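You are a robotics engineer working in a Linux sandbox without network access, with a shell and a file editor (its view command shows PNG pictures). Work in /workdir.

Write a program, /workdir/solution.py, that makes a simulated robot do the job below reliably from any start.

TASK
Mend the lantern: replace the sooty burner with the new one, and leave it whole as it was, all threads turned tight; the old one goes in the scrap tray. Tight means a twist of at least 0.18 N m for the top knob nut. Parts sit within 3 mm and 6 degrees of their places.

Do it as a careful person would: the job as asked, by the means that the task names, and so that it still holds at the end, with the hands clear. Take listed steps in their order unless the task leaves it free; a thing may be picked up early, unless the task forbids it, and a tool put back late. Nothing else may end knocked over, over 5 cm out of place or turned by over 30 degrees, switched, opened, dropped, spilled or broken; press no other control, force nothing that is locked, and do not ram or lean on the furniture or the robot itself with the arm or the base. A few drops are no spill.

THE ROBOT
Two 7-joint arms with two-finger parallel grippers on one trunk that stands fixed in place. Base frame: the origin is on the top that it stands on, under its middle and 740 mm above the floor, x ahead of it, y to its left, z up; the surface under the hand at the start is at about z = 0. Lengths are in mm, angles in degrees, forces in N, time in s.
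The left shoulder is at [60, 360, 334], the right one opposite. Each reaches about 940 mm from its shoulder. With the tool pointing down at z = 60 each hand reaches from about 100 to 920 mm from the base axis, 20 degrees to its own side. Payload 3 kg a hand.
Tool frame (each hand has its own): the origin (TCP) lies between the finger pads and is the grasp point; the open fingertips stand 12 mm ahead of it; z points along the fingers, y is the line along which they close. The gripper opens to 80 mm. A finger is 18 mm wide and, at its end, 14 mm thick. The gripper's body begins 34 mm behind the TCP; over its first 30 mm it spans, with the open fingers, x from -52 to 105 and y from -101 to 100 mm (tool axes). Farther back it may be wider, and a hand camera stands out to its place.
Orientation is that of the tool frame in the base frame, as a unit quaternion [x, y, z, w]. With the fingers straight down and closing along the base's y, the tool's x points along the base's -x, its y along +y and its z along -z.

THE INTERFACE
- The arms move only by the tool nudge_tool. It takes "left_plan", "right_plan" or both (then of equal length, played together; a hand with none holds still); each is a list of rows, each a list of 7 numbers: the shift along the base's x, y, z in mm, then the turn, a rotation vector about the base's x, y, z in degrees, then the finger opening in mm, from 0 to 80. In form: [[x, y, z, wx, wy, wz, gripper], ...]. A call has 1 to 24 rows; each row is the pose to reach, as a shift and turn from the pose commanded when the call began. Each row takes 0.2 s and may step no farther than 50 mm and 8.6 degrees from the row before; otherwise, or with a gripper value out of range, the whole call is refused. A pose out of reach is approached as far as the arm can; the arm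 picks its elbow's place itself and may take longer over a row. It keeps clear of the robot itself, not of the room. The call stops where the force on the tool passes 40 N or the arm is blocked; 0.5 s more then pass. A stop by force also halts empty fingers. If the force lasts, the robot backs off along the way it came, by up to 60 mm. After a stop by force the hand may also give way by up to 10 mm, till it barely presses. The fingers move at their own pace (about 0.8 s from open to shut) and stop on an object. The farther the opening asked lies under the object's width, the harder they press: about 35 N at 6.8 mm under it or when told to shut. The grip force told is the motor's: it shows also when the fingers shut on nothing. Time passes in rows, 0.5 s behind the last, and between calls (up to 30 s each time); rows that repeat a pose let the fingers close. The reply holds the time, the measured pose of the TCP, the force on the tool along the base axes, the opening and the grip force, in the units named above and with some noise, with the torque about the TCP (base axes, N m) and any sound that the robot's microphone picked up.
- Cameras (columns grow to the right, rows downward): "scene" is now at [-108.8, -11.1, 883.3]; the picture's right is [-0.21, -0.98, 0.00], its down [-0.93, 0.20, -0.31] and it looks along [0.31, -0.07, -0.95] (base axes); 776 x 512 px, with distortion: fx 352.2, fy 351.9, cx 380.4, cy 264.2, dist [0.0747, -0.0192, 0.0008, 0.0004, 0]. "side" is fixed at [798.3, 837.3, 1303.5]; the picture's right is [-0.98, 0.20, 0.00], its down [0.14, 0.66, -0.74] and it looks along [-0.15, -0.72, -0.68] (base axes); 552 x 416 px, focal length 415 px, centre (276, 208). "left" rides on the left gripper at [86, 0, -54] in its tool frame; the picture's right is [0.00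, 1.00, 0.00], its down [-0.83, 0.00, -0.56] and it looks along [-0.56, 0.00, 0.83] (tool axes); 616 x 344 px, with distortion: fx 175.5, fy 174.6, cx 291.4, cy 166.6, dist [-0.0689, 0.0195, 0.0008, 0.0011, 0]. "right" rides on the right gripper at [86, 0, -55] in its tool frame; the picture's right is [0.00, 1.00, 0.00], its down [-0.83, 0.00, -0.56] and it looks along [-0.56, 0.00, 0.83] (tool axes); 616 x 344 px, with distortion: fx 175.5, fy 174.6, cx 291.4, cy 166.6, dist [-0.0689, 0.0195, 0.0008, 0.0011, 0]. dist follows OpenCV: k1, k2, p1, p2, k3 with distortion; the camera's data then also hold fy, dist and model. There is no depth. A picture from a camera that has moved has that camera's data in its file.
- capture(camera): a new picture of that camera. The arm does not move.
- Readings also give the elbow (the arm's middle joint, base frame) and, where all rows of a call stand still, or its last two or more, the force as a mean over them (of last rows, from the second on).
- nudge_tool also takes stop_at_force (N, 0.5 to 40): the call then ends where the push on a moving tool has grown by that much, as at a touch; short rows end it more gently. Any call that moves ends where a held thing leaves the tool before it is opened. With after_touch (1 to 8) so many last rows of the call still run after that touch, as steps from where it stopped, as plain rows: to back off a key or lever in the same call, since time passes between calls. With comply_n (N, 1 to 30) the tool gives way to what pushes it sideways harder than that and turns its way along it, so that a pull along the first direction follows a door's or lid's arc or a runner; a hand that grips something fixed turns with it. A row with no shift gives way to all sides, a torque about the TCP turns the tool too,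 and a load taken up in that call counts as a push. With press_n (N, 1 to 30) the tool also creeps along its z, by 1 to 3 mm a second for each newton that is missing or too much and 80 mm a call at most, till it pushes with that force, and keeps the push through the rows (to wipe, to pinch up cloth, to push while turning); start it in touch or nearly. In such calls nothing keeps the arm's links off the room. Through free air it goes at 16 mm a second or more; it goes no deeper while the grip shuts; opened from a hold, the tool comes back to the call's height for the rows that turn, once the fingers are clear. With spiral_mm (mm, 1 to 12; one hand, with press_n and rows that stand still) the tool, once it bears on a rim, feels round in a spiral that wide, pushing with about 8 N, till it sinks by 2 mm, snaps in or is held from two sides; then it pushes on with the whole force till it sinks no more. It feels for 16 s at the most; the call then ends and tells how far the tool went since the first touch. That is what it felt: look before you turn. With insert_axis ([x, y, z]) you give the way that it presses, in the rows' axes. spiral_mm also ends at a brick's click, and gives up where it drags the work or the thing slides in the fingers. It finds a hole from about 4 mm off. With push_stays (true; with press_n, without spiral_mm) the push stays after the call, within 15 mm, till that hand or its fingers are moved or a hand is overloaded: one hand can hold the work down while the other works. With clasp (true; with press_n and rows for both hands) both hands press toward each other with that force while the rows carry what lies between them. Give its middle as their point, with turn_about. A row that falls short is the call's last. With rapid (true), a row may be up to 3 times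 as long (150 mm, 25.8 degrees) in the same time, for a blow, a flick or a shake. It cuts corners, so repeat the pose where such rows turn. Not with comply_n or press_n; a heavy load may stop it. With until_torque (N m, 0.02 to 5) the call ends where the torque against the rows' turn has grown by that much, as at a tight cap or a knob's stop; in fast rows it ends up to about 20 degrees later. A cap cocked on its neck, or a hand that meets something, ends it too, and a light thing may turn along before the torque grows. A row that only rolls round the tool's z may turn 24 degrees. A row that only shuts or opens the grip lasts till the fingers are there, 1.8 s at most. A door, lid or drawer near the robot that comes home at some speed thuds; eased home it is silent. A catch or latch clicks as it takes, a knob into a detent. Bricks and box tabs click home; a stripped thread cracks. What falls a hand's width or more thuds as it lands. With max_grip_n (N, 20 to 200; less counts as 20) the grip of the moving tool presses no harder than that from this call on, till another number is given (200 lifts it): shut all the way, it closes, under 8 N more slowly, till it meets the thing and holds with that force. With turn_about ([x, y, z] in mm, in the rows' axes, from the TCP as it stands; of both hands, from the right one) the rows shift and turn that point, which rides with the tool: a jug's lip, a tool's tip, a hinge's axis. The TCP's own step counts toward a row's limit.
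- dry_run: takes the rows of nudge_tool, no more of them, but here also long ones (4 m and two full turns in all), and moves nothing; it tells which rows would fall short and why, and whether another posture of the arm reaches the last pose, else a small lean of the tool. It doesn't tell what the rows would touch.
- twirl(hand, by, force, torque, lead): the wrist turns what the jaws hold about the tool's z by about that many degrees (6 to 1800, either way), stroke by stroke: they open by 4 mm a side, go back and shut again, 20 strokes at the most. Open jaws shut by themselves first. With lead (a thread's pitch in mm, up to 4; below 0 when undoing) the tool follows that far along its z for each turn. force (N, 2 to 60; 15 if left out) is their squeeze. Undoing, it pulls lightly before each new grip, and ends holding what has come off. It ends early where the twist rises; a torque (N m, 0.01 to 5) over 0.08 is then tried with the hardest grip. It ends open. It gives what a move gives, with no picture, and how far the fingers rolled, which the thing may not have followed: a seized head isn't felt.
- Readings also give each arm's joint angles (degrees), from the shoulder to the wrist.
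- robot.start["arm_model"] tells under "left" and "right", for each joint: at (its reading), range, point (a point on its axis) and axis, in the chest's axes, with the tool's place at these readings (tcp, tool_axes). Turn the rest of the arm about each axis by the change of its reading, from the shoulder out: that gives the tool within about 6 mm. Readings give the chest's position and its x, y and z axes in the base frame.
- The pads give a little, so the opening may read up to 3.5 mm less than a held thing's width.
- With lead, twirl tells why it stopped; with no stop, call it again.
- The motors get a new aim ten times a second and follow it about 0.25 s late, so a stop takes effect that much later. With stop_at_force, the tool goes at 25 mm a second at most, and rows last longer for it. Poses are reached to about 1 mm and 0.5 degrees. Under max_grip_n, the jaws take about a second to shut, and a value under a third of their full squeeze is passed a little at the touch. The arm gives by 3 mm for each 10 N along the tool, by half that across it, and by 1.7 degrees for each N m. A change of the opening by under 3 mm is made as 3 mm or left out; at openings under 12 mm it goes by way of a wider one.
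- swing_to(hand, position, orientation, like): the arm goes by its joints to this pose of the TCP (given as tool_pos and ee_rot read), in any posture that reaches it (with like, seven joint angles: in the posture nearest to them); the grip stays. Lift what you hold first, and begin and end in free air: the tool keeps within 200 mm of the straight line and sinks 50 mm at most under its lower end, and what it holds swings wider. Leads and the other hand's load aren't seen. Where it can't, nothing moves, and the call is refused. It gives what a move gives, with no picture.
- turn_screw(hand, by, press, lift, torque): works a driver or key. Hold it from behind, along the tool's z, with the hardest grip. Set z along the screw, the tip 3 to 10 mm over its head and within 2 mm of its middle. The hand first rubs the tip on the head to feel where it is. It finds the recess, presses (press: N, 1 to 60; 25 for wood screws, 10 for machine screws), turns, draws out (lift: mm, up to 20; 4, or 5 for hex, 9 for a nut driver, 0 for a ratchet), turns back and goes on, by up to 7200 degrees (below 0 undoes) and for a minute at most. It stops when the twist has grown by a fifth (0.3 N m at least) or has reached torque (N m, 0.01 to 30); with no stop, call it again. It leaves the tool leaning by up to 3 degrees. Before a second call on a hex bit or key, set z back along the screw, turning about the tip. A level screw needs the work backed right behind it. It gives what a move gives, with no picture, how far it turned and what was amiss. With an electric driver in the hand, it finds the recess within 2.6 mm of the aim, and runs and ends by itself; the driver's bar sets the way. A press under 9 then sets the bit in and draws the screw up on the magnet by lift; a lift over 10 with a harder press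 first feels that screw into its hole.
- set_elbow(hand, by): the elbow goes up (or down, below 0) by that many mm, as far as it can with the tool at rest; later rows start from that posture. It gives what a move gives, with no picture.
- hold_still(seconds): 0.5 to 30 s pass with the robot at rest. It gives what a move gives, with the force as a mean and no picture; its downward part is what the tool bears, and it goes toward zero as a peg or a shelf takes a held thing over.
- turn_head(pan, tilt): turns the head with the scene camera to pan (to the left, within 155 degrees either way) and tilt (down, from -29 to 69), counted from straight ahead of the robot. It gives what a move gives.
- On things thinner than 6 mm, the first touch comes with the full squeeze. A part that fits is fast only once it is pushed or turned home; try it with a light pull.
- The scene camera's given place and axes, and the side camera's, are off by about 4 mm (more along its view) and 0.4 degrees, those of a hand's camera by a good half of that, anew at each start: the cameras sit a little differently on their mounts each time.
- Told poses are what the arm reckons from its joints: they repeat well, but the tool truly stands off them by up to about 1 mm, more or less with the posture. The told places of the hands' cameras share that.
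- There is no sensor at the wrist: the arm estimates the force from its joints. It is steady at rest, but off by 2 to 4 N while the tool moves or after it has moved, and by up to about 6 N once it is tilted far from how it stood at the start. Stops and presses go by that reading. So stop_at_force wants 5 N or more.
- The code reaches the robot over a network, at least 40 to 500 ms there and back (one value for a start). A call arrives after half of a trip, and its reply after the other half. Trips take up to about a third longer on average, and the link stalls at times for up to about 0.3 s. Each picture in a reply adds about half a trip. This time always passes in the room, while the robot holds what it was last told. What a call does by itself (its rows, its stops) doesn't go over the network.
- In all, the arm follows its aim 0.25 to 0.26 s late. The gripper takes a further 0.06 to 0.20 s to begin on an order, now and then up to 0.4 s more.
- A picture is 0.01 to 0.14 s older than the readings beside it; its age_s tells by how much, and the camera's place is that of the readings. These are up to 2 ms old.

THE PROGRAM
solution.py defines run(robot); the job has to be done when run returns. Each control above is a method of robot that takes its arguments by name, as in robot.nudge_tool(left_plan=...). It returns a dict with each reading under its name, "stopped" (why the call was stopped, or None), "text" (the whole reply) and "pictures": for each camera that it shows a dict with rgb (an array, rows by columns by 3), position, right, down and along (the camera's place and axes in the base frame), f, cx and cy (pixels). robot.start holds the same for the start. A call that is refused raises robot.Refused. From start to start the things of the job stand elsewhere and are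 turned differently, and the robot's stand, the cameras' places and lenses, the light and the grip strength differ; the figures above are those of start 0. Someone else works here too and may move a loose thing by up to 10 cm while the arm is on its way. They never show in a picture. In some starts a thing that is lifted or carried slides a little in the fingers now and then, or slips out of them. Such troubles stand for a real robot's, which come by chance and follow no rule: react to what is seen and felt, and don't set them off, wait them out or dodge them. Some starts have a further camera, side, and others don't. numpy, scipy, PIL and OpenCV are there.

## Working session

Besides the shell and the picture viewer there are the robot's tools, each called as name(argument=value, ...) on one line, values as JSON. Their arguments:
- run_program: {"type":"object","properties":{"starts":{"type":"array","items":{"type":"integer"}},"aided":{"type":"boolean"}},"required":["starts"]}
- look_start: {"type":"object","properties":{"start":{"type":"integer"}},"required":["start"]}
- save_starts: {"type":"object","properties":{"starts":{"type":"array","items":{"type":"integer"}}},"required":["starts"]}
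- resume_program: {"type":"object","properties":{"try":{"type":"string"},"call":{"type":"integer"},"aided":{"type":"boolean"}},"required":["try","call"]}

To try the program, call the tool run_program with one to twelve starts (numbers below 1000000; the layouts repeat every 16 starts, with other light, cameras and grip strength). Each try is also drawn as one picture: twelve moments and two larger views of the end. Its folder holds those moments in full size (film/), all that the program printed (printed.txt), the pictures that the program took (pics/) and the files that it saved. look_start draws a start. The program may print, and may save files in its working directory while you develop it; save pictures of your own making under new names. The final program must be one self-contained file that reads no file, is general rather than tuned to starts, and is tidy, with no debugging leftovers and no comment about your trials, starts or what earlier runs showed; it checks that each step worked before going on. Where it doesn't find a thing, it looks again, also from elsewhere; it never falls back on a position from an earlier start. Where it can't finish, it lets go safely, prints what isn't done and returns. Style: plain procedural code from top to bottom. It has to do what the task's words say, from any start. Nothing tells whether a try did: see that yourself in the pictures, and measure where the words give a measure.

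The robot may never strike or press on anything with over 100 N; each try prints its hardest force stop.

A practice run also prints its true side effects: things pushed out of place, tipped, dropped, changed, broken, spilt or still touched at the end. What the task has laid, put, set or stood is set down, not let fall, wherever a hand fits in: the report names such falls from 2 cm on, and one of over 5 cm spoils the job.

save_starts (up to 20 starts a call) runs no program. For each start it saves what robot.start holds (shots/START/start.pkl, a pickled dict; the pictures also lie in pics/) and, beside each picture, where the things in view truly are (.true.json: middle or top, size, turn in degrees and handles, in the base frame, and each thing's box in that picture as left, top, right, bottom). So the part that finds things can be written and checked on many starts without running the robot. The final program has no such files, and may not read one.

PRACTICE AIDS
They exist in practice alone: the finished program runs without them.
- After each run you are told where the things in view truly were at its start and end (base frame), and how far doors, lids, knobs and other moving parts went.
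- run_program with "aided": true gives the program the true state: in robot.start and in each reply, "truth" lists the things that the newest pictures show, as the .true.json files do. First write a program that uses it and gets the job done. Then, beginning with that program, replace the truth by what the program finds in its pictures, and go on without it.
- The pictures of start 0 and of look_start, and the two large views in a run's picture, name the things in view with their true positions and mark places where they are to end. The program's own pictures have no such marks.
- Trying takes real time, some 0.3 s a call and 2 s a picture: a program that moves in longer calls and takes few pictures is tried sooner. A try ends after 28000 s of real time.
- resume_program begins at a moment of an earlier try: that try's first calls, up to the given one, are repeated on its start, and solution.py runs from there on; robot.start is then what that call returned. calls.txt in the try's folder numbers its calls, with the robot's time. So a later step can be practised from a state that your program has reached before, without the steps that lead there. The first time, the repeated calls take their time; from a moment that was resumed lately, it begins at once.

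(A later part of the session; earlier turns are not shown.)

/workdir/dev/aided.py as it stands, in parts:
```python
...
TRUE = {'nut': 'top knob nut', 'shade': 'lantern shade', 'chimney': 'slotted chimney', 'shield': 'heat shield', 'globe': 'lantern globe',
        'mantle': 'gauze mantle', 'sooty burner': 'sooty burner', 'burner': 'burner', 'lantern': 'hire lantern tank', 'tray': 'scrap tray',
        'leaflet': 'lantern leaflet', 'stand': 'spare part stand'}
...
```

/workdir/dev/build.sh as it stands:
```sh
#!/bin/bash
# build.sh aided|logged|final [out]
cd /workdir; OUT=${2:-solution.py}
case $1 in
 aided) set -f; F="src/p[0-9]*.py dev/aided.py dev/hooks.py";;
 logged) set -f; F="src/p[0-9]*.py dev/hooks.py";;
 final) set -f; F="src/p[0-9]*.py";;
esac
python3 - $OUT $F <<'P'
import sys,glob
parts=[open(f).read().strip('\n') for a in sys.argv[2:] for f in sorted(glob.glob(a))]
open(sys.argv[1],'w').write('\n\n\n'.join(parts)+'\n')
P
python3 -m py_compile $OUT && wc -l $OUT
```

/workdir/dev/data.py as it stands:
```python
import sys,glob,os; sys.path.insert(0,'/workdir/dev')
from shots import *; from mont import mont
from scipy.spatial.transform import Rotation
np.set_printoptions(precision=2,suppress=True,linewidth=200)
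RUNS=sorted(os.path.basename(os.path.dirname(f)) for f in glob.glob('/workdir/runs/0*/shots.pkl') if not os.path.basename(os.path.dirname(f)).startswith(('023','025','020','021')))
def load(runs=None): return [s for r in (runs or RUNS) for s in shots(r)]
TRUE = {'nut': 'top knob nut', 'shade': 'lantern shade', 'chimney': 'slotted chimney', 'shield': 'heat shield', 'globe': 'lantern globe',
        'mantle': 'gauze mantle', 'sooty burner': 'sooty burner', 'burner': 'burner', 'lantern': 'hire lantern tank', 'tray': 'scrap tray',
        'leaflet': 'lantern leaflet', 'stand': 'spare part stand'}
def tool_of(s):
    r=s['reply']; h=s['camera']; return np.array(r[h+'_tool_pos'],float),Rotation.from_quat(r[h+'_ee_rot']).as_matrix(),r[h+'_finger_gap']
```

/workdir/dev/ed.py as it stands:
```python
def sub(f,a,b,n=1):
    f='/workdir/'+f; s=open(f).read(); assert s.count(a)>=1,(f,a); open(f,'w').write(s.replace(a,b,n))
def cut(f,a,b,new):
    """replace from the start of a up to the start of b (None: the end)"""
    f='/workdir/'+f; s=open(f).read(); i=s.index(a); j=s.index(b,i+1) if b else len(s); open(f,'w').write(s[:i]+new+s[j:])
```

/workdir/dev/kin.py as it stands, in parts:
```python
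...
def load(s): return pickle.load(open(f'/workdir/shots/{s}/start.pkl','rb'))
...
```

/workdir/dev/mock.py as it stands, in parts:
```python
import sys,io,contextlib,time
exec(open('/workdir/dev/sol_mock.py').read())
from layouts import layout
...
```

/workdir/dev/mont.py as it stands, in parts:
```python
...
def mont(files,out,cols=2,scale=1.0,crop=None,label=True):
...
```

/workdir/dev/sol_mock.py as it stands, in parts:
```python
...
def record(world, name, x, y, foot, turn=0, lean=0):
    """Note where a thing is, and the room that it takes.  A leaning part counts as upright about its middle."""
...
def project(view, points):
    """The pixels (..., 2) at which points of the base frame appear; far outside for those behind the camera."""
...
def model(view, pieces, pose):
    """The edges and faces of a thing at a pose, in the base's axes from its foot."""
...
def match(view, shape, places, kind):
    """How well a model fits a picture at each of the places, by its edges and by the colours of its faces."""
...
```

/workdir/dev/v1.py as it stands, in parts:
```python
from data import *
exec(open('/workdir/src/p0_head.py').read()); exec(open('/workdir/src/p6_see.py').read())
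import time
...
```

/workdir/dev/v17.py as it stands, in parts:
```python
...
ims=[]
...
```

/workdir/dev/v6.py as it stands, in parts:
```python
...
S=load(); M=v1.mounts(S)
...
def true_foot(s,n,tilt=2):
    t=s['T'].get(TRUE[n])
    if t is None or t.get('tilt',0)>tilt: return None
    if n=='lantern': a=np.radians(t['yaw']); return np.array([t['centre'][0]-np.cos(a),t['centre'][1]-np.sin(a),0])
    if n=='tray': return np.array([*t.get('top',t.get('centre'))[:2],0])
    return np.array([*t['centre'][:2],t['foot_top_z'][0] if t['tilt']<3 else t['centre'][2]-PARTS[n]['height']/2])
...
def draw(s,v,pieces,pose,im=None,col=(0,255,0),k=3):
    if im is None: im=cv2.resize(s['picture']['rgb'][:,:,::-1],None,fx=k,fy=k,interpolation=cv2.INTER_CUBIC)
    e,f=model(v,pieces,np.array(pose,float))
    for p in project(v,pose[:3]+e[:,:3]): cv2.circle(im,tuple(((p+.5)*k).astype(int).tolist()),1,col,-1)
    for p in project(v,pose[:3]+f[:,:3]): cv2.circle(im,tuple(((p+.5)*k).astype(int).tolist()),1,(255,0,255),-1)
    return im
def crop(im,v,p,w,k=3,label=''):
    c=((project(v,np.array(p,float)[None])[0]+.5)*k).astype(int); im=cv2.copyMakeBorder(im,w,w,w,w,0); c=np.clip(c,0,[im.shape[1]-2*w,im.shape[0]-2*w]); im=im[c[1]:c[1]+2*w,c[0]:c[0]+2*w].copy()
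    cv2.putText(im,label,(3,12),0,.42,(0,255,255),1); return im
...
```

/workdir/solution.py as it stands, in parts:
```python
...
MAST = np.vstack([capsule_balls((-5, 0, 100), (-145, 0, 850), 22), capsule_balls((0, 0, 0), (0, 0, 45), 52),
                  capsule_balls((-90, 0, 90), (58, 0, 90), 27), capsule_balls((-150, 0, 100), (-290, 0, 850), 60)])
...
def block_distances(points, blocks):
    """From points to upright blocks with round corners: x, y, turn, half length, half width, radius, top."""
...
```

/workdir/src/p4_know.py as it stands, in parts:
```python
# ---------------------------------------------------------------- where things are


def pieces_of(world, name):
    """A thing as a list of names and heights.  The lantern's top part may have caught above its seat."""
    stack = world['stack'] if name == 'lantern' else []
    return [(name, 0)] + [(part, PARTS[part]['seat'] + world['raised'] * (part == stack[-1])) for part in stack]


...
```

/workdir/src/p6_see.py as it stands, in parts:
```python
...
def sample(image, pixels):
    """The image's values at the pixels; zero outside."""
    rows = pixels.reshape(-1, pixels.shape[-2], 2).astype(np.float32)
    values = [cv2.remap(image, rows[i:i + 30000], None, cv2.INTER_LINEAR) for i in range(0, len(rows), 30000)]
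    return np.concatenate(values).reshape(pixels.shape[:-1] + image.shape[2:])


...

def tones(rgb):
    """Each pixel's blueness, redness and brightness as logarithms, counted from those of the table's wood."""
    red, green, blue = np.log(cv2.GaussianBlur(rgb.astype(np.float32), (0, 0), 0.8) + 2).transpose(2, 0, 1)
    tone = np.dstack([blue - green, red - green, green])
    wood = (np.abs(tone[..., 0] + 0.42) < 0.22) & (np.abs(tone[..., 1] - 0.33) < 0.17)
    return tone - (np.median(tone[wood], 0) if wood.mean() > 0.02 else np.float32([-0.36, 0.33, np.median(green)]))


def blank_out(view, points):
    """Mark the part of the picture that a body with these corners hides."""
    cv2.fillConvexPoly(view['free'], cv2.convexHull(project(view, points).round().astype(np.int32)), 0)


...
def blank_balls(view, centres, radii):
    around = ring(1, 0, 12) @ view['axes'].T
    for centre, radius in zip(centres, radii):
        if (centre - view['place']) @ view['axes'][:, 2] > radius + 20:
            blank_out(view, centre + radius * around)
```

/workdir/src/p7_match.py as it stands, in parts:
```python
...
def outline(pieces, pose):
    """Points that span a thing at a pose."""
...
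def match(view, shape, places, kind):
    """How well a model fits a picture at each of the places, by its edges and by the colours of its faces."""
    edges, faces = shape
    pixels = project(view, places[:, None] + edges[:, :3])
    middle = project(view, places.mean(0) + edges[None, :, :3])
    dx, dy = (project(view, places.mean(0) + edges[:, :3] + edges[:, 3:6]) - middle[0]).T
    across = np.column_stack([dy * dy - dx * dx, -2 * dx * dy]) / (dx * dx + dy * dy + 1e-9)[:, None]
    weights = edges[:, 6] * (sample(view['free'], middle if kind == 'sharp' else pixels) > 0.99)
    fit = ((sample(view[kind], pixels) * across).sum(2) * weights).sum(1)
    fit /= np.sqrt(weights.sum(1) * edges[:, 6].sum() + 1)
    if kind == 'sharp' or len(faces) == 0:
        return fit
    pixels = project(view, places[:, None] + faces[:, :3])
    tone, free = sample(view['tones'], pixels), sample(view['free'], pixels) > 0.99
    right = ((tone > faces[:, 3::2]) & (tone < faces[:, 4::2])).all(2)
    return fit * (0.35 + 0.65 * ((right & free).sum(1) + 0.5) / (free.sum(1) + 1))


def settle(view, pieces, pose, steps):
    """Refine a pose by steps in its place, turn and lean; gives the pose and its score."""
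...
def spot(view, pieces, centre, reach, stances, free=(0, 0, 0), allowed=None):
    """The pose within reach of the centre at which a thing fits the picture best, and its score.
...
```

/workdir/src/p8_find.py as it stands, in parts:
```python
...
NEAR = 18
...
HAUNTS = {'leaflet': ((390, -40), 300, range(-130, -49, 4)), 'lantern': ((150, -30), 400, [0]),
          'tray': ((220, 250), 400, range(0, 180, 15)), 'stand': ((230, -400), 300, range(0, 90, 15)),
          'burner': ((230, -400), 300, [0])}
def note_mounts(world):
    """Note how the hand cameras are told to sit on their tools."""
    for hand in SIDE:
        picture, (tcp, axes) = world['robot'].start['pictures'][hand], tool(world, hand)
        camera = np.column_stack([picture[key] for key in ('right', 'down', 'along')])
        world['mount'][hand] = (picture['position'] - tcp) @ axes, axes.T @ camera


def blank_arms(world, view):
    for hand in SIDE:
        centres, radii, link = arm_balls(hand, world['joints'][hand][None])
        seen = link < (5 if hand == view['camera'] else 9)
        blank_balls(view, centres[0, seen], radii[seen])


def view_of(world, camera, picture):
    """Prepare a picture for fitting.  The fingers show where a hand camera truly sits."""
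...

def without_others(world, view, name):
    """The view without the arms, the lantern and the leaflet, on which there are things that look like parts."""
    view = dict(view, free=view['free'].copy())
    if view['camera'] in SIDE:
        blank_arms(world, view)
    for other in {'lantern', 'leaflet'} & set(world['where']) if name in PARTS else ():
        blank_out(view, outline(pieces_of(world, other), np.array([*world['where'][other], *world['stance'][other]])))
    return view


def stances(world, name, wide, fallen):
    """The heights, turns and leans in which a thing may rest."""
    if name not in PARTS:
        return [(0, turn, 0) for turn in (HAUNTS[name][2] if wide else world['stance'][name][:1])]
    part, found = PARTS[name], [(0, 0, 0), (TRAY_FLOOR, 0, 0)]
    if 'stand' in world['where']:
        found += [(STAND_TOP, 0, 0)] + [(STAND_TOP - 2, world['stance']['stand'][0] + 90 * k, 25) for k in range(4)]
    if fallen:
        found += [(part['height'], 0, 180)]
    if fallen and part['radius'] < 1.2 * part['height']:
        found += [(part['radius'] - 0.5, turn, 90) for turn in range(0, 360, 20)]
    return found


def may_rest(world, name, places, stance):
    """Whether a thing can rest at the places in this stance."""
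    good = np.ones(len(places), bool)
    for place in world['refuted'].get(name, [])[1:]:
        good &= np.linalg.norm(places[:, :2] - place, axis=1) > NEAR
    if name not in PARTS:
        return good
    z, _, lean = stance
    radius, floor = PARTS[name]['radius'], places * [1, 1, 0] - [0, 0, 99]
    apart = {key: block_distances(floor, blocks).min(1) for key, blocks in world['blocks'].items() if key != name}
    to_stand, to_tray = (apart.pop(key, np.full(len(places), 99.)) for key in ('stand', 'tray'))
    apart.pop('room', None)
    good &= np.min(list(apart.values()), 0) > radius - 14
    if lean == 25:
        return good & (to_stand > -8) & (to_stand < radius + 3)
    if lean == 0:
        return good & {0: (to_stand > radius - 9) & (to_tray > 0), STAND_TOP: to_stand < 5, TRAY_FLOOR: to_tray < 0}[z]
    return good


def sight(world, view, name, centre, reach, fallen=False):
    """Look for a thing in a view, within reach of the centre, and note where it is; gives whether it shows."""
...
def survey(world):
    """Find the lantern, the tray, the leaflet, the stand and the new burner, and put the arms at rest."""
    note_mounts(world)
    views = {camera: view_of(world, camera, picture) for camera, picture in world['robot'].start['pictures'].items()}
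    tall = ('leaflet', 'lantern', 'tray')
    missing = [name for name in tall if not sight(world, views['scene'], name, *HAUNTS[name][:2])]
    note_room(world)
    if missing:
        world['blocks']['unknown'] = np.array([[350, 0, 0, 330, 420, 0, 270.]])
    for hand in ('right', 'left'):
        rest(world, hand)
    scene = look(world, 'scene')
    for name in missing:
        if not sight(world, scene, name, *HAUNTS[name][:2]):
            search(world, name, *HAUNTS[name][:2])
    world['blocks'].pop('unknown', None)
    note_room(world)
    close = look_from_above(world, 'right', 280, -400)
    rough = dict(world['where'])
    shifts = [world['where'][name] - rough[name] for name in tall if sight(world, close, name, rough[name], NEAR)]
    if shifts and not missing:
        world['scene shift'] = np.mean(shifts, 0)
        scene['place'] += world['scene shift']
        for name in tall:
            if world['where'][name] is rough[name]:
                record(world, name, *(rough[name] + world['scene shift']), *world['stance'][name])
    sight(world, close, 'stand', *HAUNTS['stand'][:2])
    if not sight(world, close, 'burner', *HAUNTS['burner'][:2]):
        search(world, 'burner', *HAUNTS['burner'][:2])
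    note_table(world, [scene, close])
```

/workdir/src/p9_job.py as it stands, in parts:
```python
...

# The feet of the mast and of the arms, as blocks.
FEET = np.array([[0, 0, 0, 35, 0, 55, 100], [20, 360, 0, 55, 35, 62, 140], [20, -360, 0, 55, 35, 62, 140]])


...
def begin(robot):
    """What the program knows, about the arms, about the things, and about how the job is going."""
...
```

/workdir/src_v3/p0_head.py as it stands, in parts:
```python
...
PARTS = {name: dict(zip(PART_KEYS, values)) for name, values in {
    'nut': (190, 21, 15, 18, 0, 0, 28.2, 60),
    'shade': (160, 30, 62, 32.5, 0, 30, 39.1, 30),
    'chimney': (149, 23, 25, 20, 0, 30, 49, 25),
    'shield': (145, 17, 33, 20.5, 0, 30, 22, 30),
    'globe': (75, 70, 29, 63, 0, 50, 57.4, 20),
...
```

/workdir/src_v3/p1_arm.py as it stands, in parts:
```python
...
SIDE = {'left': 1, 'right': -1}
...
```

View /workdir/pics/a.png

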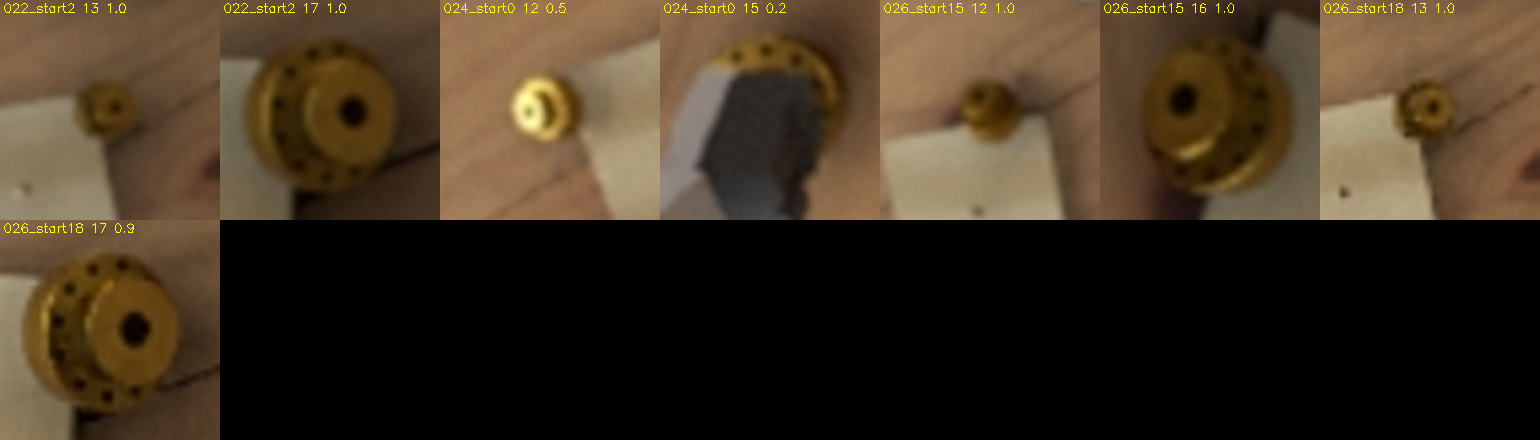

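```bash
cd /workdir; python3 - <<'P'
import sys; sys.path.insert(0,'/workdir/dev')
from ed import *
cut('src/p6_see.py',"def tones(rgb):","def blank_out",'''def tones(rgb):
    """Each pixel's blueness, redness and brightness as logarithms, counted from the wood's; unknown in a glare."""
    red, green, blue = np.log(cv2.GaussianBlur(rgb.astype(np.float32), (0, 0), 0.8) + 2).transpose(2, 0, 1)
    tone = np.dstack([blue - green, red - green, green])
    wood = (np.abs(tone[..., 0] + 0.42) < 0.22) & (np.abs(tone[..., 1] - 0.33) < 0.17)
    tone -= np.median(tone[wood], 0) if wood.mean() > 0.02 else np.float32([-0.36, 0.33, np.median(green)])
    tone[(rgb[..., 0] > 245) & (rgb[..., 1] > 225)] = np.nan
    return tone


''')
sub('src/p7_match.py',"""    tone, free = sample(view['tones'], pixels), sample(view['free'], pixels) > 0.99
""","""    tone = sample(view['tones'], pixels)
    free = (sample(view['free'], pixels) > 0.99) & np.isfinite(tone[..., 0])
""")
cut('src/p8_find.py',"    rough = dict(world['where'])","    sight(world, close, 'stand'","""    rough = world['where']['leaflet']
    if not missing and sight(world, close, 'leaflet', rough, NEAR):
        world['scene shift'] = world['where']['leaflet'] - rough
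        scene['place'] += world['scene shift']
        for name in ('lantern', 'tray'):
            record(world, name, *(world['where'][name] + world['scene shift']), *world['stance'][name])
""")
sub('src/p8_find.py',"""    tall = ('leaflet', 'lantern', 'tray')
    missing = [name for name in tall if not sight(world, views['scene'], name, *HAUNTS[name][:2])]
""","""    missing = [name for name in ('leaflet', 'lantern', 'tray') if not sight(world, views['scene'], name, *HAUNTS[name][:2])]
""")
P
cd dev; OMP_NUM_THREADS=1 python3 v17.py
cat > v19.py <<'P'
from v6 import *
# false scores of the search for a fallen part
R={}; t0=time.time(); ims=[]
for s in S[::7]:
    if not s['label'].startswith('look') or s['held']: continue
    w={'stack':list(s['stack']),'raised':0,'where':{},'stance':{},'blocks':{},'refuted':{},'joints':{h:np.array(s['reply'][h+'_joint angles'],float) for h in SIDE}}
    for q in S:
        if q['run']==s['run'] and q['label'] in('survey','find burner'):
            for n in('leaflet','tray','stand'):
                t=q['T'].get(TRUE[n])
                if t: record(w,n,*t.get('centre',t.get('top'))[:2],0,t['yaw'])
    for n,p in s['where'].items():
        if n in PARTS and n not in s['stack'] or n=='lantern': record(w,n,*p)
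    n=(s['stack'] or ['sooty burner'])[-1]; v=view_of(s); v['camera']=s['camera']
    if n=='sooty burner' and len(s['stack'])>1: continue
    pose,q=spot(without_others(w,v,n),[(n,0)],v['tcp'],250,stances(w,n,True,True),(0,0,0),partial(may_rest,w,n))
    if 0<pose[4]<180: pose,q=settle(without_others(w,v,n),[(n,0)],pose,[1,1,0,8,4])
    R.setdefault(n,[]).append(q); ims.append((q,crop(draw(s,v,[(n,0)],pose),v,pose[:3],110,3,'%s %.2f %d'%(n,q,pose[4]))))
for n,r in R.items(): print(n,len(r),np.sort(r)[-6:])
print((time.time()-t0)/len(ims)); ims.sort(key=lambda a:-a[0]); mont([i[1] for i in ims[:14]],'/workdir/pics/a.png',7)
P
OMP_NUM_THREADS=1 timeout 400 python3 v19.py
```

```text
022_start1 shift [  1. -13.] leaf 2.3 lant 1.2 tray 1.2 stan 2.4 burn 1.6 z 9/9 lean 0/0 500 7s
022_start2 shift [1. 3.] leaf 2.1 lant 2.9 tray 1.7 stan 1.7 burn 2.0 z 6/6 lean 27/27 468 8s
022_start7 shift [-7. -0.] leaf 2.1 lant 4.6 tray 8.6 stan 3.6 burn 2.8 z 0/0 lean 0/0 512 7s
024_start0 the burner is nowhere to be seen
024_start10 shift [-1. -6.] leaf 1.2 lant 1.8 tray 3.5 stan 1.3 burn 1.1 z 9/9 lean 0/0 454 6s
024_start12 shift [-2. -7.] leaf 2.4 lant 1.1 tray 3.3 stan 0.3 burn 0.4 z 9/9 lean 0/0 443 8s
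024_start14 shift [ 4. -1.] leaf 2.5 lant 1.7 tray 5.6 stan 2.8 burn 2.4 z 0/0 lean 0/0 387 7s
024_start3 shift [0. 1.] leaf 1.1 lant 2.3 tray 5.2 stan 2.2 burn 2.7 z 9/9 lean 0/0 498 5s
024_start4 shift [-6.  4.] leaf 2.2 lant 2.0 tray 8.6 stan 2.1 burn 2.4 z 9/9 lean 0/0 417 9s
024_start5 shift [-7.  2.] leaf 1.2 lant 3.3 tray 3.2 stan 0.2 burn 2.3 z 7/9 lean 16/0 386 7s
024_start6 shift [-15.   5.] leaf 3.1 lant 8.9 tray 6.5 stan 2.2 burn 2.3 z 9/9 lean 0/0 430 7s
024_start8 shift [2. 4.] leaf 3.2 lant 6.5 tray 8.0 stan 2.6 burn 2.5 z 9/9 lean 0/0 506 7s
024_start9 shift [-3. -4.] leaf 0.7 lant 2.2 tray 5.1 stan 1.4 burn 2.0 z 9/9 lean 0/0 485 6s
026_start11 shift [ 1. -8.] leaf 1.4 lant 1.1 tray 1.3 stan 3.4 burn 2.1 z 9/9 lean 0/0 495 7s
026_start13 shift [ 5. -7.] leaf 3.0 lant 2.8 tray 2.8 stan 1.5 burn 0.3 z 9/9 lean 0/0 552 8s
026_start14 shift [ 5. -1.] leaf 2.4 lant 1.5 tray 5.4 stan 2.8 burn 2.9 z 0/0 lean 0/0 385 8s
026_start15 shift [-3.  1.] leaf 1.9 lant 2.6 tray 1.9 stan 2.5 burn 1.2 z 9/7 lean 0/29 417 7s
026_start17 shift [-1. -3.] leaf 2.6 lant 1.6 tray 3.4 stan 2.4 burn 1.6 z 9/9 lean 0/0 495 6s
026_start18 shift [-8.  1.] leaf 3.3 lant 7.2 tray 5.4 stan 2.5 burn 1.6 z 6/6 lean 20/27 470 6s
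026_start23 shift [-15.   7.] leaf 2.3 lant 8.2 tray 11.8 stan 4.1 burn 4.4 z 0/0 lean 0/0 500 8s
026_start4 shift [-7.  4.] leaf 2.7 lant 2.4 tray 8.7 stan 2.5 burn 2.9 z 9/9 lean 0/0 417 9s
```

View /workdir/pics/a.png

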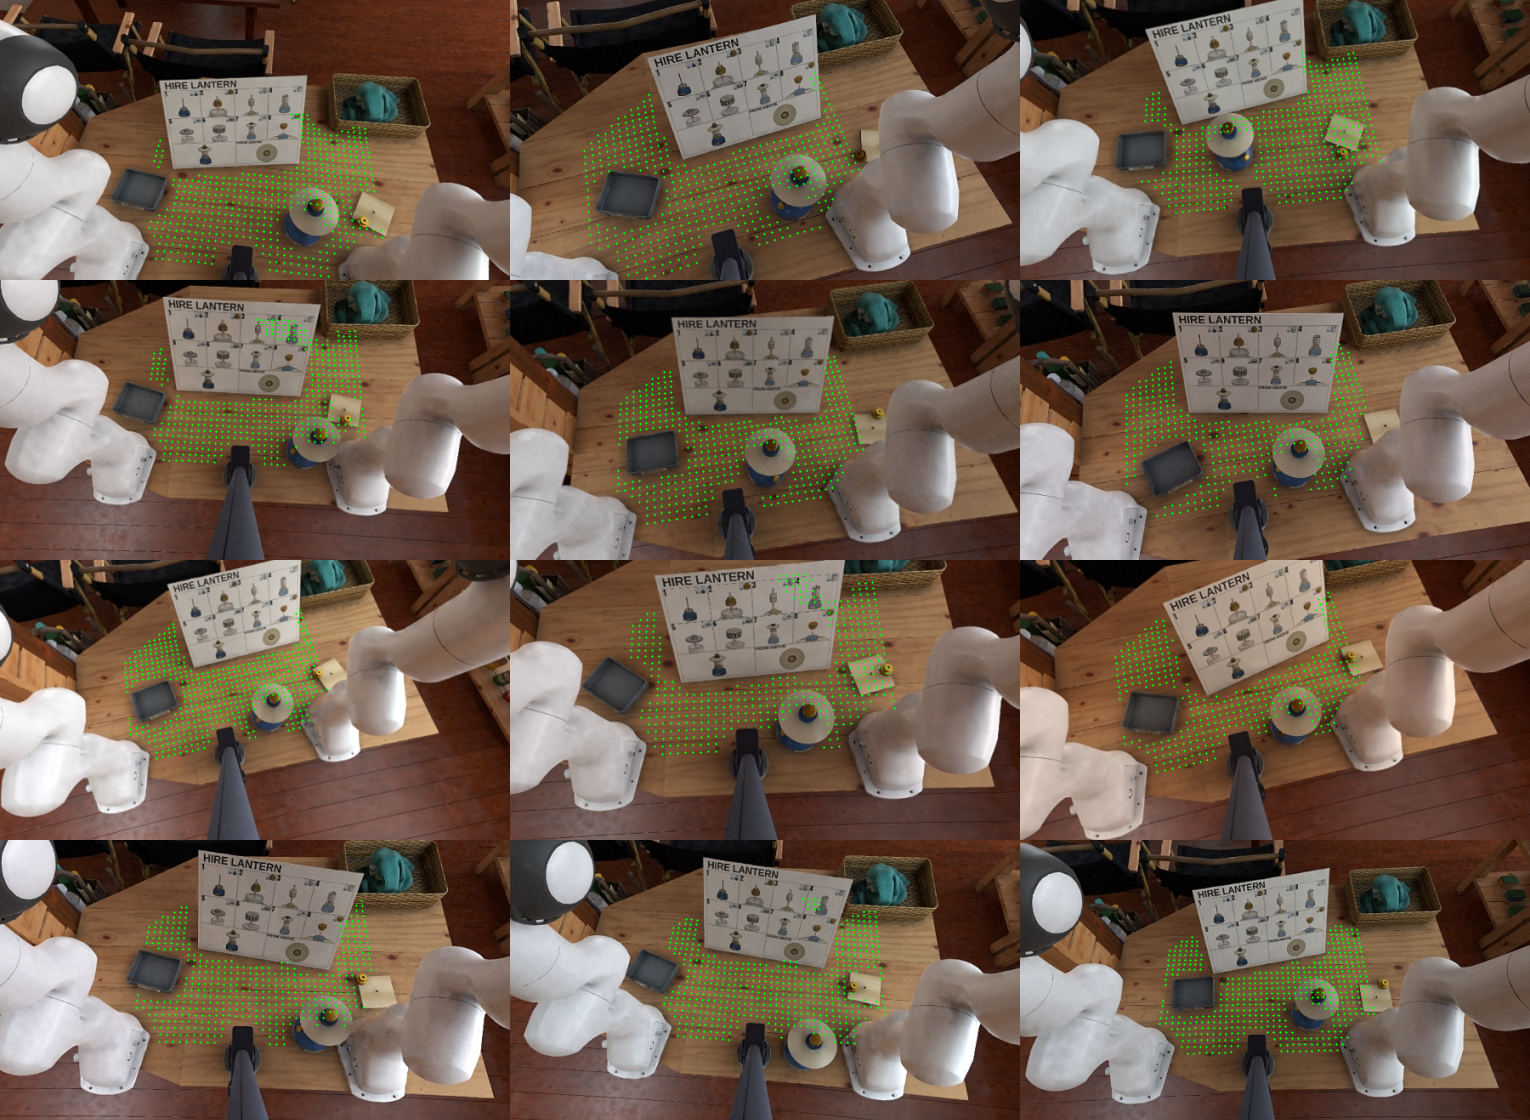

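```bash
cd /workdir/dev; cat /tmp/m0.txt | cut -c1-140; cat > v20.py <<'P'
from v6 import *
s=[s for s in S if s['run']=='024_start0' and s['label']=='find burner'][0]; v=view_of(s); p=true_foot(s,'burner',35); t=s['T']['spare part stand']
for st in [(0,0,0),(9,0,0)]+[(7,t['yaw']+90*k,25) for k in range(4)]:
    pose,q=spot(v,[('burner',0)],p,12,[st]); e,f=model(v,[('burner',0)],pose); print(st,pose[:3]-p,q,match(v,(e,f[:0]),pose[None,:3],'plain'))
px=project(v,pose[:3]+f[None,:,:3]); print(np.c_[sample(v['tones'],px)[0],sample(s['picture']['rgb'],px)[0]])
P
OMP_NUM_THREADS=1 python3 v20.py; sed -i 's/S\[::7\]/S[::23]/' v19.py; OMP_NUM_THREADS=1 timeout 500 python3 v19.py
```

```text
0 t 977 calls 593 swings 60 rests 8 worst (-6, 'stand8:-6', 17) setbacks 0 twist 2210 cpu 41 [] 
1 t 722 calls 409 swings 41 rests 8 worst (-8, 'self8-2:-8', 20) setbacks 0 twist 2208 cpu 28 [] 
2 t 758 calls 465 swings 28 rests 4 worst (-4, 'self8-2:-4', 21) setbacks 0 twist 2210 cpu 26 [] 
3 t 697 calls 400 swings 34 rests 4 worst (-3, 'stand8:-3', 18) setbacks 0 twist 2208 cpu 30 [] 
4 t 821 calls 450 swings 58 rests 8 worst (-2, 'q4:-2', 232) setbacks 0 twist 2208 cpu 37 [] 
5 t 810 calls 435 swings 67 rests 10 worst (1, 'other8-2:1', 369) setbacks 0 twist 2208 cpu 32 [] 
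6 t 989 calls 674 swings 24 rests 4 worst (2, 'q4:2', 408) setbacks 0 twist 2208 cpu 33 [] 
7 t 670 calls 386 swings 28 rests 7 worst (0, 'q4:0', 190) setbacks 0 twist 2208 cpu 27 [] 
8 t 668 calls 402 swings 19 rests 4 worst (-5, 'stand8:-5', 22) setbacks 0 twist 2200 cpu 27 [] 
9 t 662 calls 389 swings 25 rests 4 worst (7, 'shield8:7', 204) setbacks 0 twist 2208 cpu 25 [] 
10 t 895 calls 557 swings 43 rests 6 worst (-7, 'self8-2:-7', 20) setbacks 0 twist 2210 cpu 30 [] 
11 t 619 calls 370 swings 11 rests 3 worst (-2, 'self8-2:-2', 13) setbacks 0 twist 2208 cpu 24 [] 
12 t 682 calls 390 swings 29 rests 6 worst (7, 'room4:7', 310) setbacks 0 twist 2208 cpu 26 [] 
13 t 684 calls 391 swings 30 rests 7 worst (1, 'q7:1', 368) setbacks 0 twist 2208 cpu 29 [] 
14 t 709 calls 404 swings 34 rests 6 worst (-1, 'other6-3:-1', 264) setbacks 0 twist 2208 cpu 36 [] 
15 t 718 calls 409 swings 38 rests 4 worst (-6, 'stand8:-6', 17) setbacks 0 twist 2208 cpu 35 [] 
(0, 0, 0) [-4.49 -7.81 -6.  ] 0.34909289173771485 [0.57]
(9, 0, 0) [-1.83 -3.7   3.  ] 0.3621854382819811 [0.59]
(7, -103.0, 25) [-0.66  3.63  1.  ] 0.35913389948935354 [0.56]
(7, -13.0, 25) [-7.09 -5.58  1.  ] 0.3166652746459072 [0.53]
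(7, 77.0, 25) [ -4.83 -11.33   1.  ] 0.3851400754528953 [0.54]
(7, 167.0, 25) [ 0.59 -6.29  1.  ] 0.2958977480607221 [0.56]
[[ -0.14  -0.17   0.83 214.   188.   110.  ]
 [ -0.08  -0.15   0.73 198.   169.   106.  ]
 [ -0.05  -0.15   0.71 190.   162.   104.  ]
 [ -0.03  -0.17   0.81 215.   189.   126.  ]
 [   nan    nan    nan 239.   222.   149.  ]
 [ -0.13  -0.25   0.91 195.   185.   104.  ]
 [ -0.13  -0.25   0.96 232.   221.   134.  ]
 [ -0.28  -0.19   0.76 197.   175.    92.  ]
 [ -0.31  -0.18   0.81 199.   175.    83.  ]
 [ -0.2   -0.19   0.94 242.   217.   122.  ]
 [ -0.03  -0.18   0.81 213.   189.   126.  ]
 [   nan    nan    nan 228.   206.   135.  ]
 [ -0.17  -0.19   0.83 212.   190.   111.  ]
 [ -0.7   -0.05   0.21 117.    88.    23.  ]
 [ -0.54  -0.03   0.33 154.   118.    48.  ]
 [ -0.44  -0.08   0.5  178.   143.    65.  ]
 [ -0.28  -0.14   0.75 218.   186.    99.  ]]
chimney 4 [0.38 0.39 0.54 0.59]
globe 4 [0.24 0.28 0.29 0.35]
shade 2 [0.15 0.37]
burner 1 [0.23]
sooty burner 2 [0.32 0.37]
nut 1 [0.26]
mantle 1 [0.38]
8.918923457463583
```

View /workdir/pics/a.png

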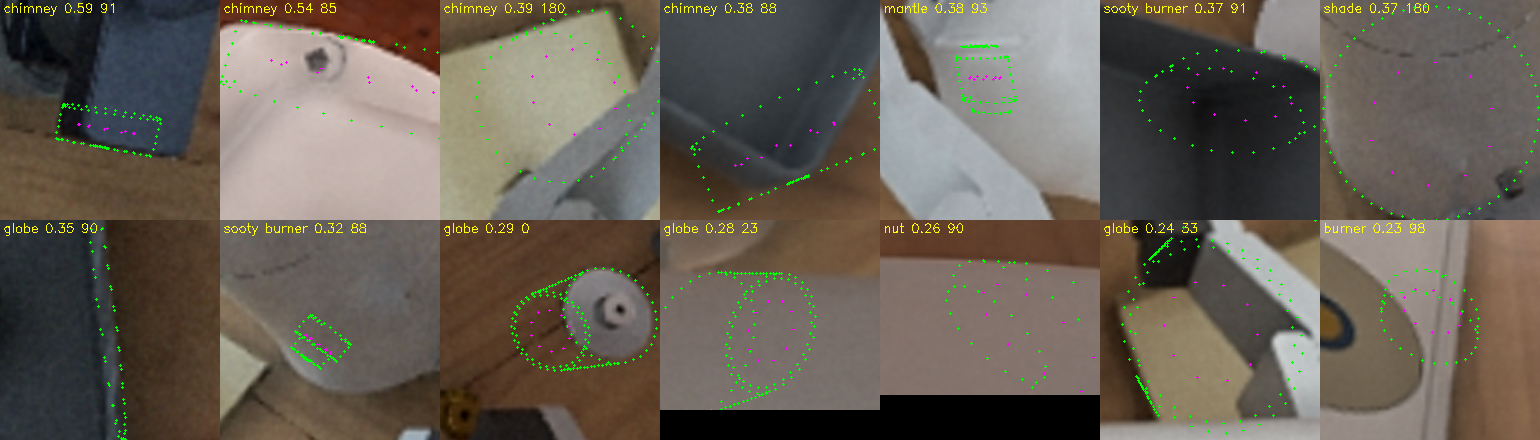

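```bash
cd /workdir; python3 - <<'P'
import sys; sys.path.insert(0,'/workdir/dev')
from ed import *
cut('src/p6_see.py',"def tones(rgb):","def blank_out",'''def tones(rgb):
    """Each pixel's blueness, redness and brightness as logarithms, counted from those of the table's wood."""
    red, green, blue = np.log(cv2.GaussianBlur(rgb.astype(np.float32), (0, 0), 0.8) + 2).transpose(2, 0, 1)
    tone = np.dstack([blue - green, red - green, green])
    wood = (np.abs(tone[..., 0] + 0.42) < 0.22) & (np.abs(tone[..., 1] - 0.33) < 0.17)
    return tone - (np.median(tone[wood], 0) if wood.mean() > 0.02 else np.float32([-0.36, 0.33, np.median(green)]))


''')
sub('src/p7_match.py',"""    tone = sample(view['tones'], pixels)
    free = (sample(view['free'], pixels) > 0.99) & np.isfinite(tone[..., 0])
    right = ((tone > faces[:, 3::2]) & (tone < faces[:, 4::2])).all(2)
""","""    tone, free = sample(view['tones'], pixels), sample(view['free'], pixels) > 0.99
    glare = (tone[..., 2:] > 0.6) * np.float32([0.4, 0, 0])  # a glint pales the colour
    right = ((tone > faces[:, 3::2]) & (tone < faces[:, 4::2] + glare)).all(2)
""")
J='src/p9_job.py'; F='src/p8_find.py'
feet='''# The feet of the mast and of the arms, as blocks.
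FEET = np.array([[0, 0, 0, 35, 0, 55, 100], [20, 360, 0, 55, 35, 62, 140], [20, -360, 0, 55, 35, 62, 140]])
'''
sub(J,feet+"\n","")
sub('src/p4_know.py',"where things are\n","where things are\n\n"+feet)
cut(F,"def without_others","def stances",'''def without_others(world, view, name):
    """The view without the robot and the other things, among which there are some that look like parts."""
    view = dict(view, free=view['free'].copy())
    if name in PARTS:
        blank_arms(world, view)
        blank_balls(view, MAST[MAST[:, 3] < 60, :3], MAST[MAST[:, 3] < 60, 3] + 6)
        for other in set(world['blocks']) & {'lantern', 'leaflet', *PARTS} - {name, 'globe'}:
            if other not in PARTS or world['stance'][other][1] < 45:
                blank_out(view, outline(pieces_of(world, other), np.array([*world['where'][other], *world['stance'][other]])))
    return view


''')
sub(F,"""    good &= np.min(list(apart.values()), 0) > radius - 14
""","""    good &= np.min([*apart.values(), block_distances(floor, FEET).min(1)], 0) > radius - 14
    good &= np.abs(to_tray) > radius - 9
""")
sub(F,"    apart.pop('room', None)\n","    del apart['room']\n")
P
cd dev; OMP_NUM_THREADS=1 python3 v20.py | head -6; sed -i "s/^    n=(s\['stack'\]/    note_room(w); n=(s['stack']/" v19.py; OMP_NUM_THREADS=1 timeout 500 python3 v19.py; cd ..; dev/build.sh logged; python3 - <<'P'
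import pickle,numpy as np
exec(open('/workdir/solution.py').read())
for i in (0,5):
    st=pickle.load(open(f'/workdir/shots/{i}/start.pkl','rb'))
    class R: start=st
    w=begin(R); note_mounts(w); print(w['mount']['left'][0])
    V={c:view_of(w,c,p) for c,p in st['pictures'].items()}; print(V.keys(),w['mount errors'])
    for n in ('leaflet','lantern','tray'): sight(w,V['scene'],n,*HAUNTS[n][:2])
P
```

```text
(0, 0, 0) [-4.49 -7.81 -6.  ] 0.5565591264953277 [0.57]
(9, 0, 0) [-1.83 -3.7   3.  ] 0.5774325857972461 [0.59]
(7, -103.0, 25) [-0.66  3.63  1.  ] 0.5488708753544594 [0.56]
(7, -13.0, 25) [-7.09 -5.58  1.  ] 0.5195195107793009 [0.53]
(7, 77.0, 25) [ -4.83 -11.33   1.  ] 0.527860196220657 [0.54]
(7, 167.0, 25) [ 0.4  -6.29  1.  ] 0.544883370891178 [0.55]
chimney 4 [0.24 0.28 0.37 0.39]
globe 4 [0.24 0.28 0.29 0.35]
shade 2 [0.1 0.1]
burner 1 [0.23]
sooty burner 2 [0.28 0.31]
nut 1 [0.26]
mantle 1 [0.27]
9.17239915529887
1831 solution.py
[ 85.2   0.8 -54.7]
dict_keys(['scene', 'right', 'left', 'side']) {'left': [array([ 2.2,  1.2, -3.6])], 'right': [array([-1.3,  1.9,  2.5])]}
    SIGHT scene leaflet reach 300  ok 0.84 [ 325.9 -167.6    0. ] [-97.6   0. ] true None
    SIGHT scene lantern reach 400  ok 0.79 [  92.8 -184.9    0. ] [0. 0.] true None
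    SIGHT scene tray reach 400  ok 0.86 [179.5 224.5   0. ] [127.   0.] true None
[ 84.8   0.4 -54.7]
dict_keys(['scene', 'right', 'left', 'side']) {'left': [array([-0.4,  1.4, -2. ])], 'right': [array([-2.7,  1.9, -0.5])]}
    SIGHT scene leaflet reach 300  ok 0.89 [ 377.3 -118.9    0. ] [-77.4   0. ] true None
    SIGHT scene lantern reach 400  ok 0.83 [  84.4 -151.     0. ] [0. 0.] true None
    SIGHT scene tray reach 400  ok 0.85 [213.8 228.8   0. ] [69.8  0. ] true None
```

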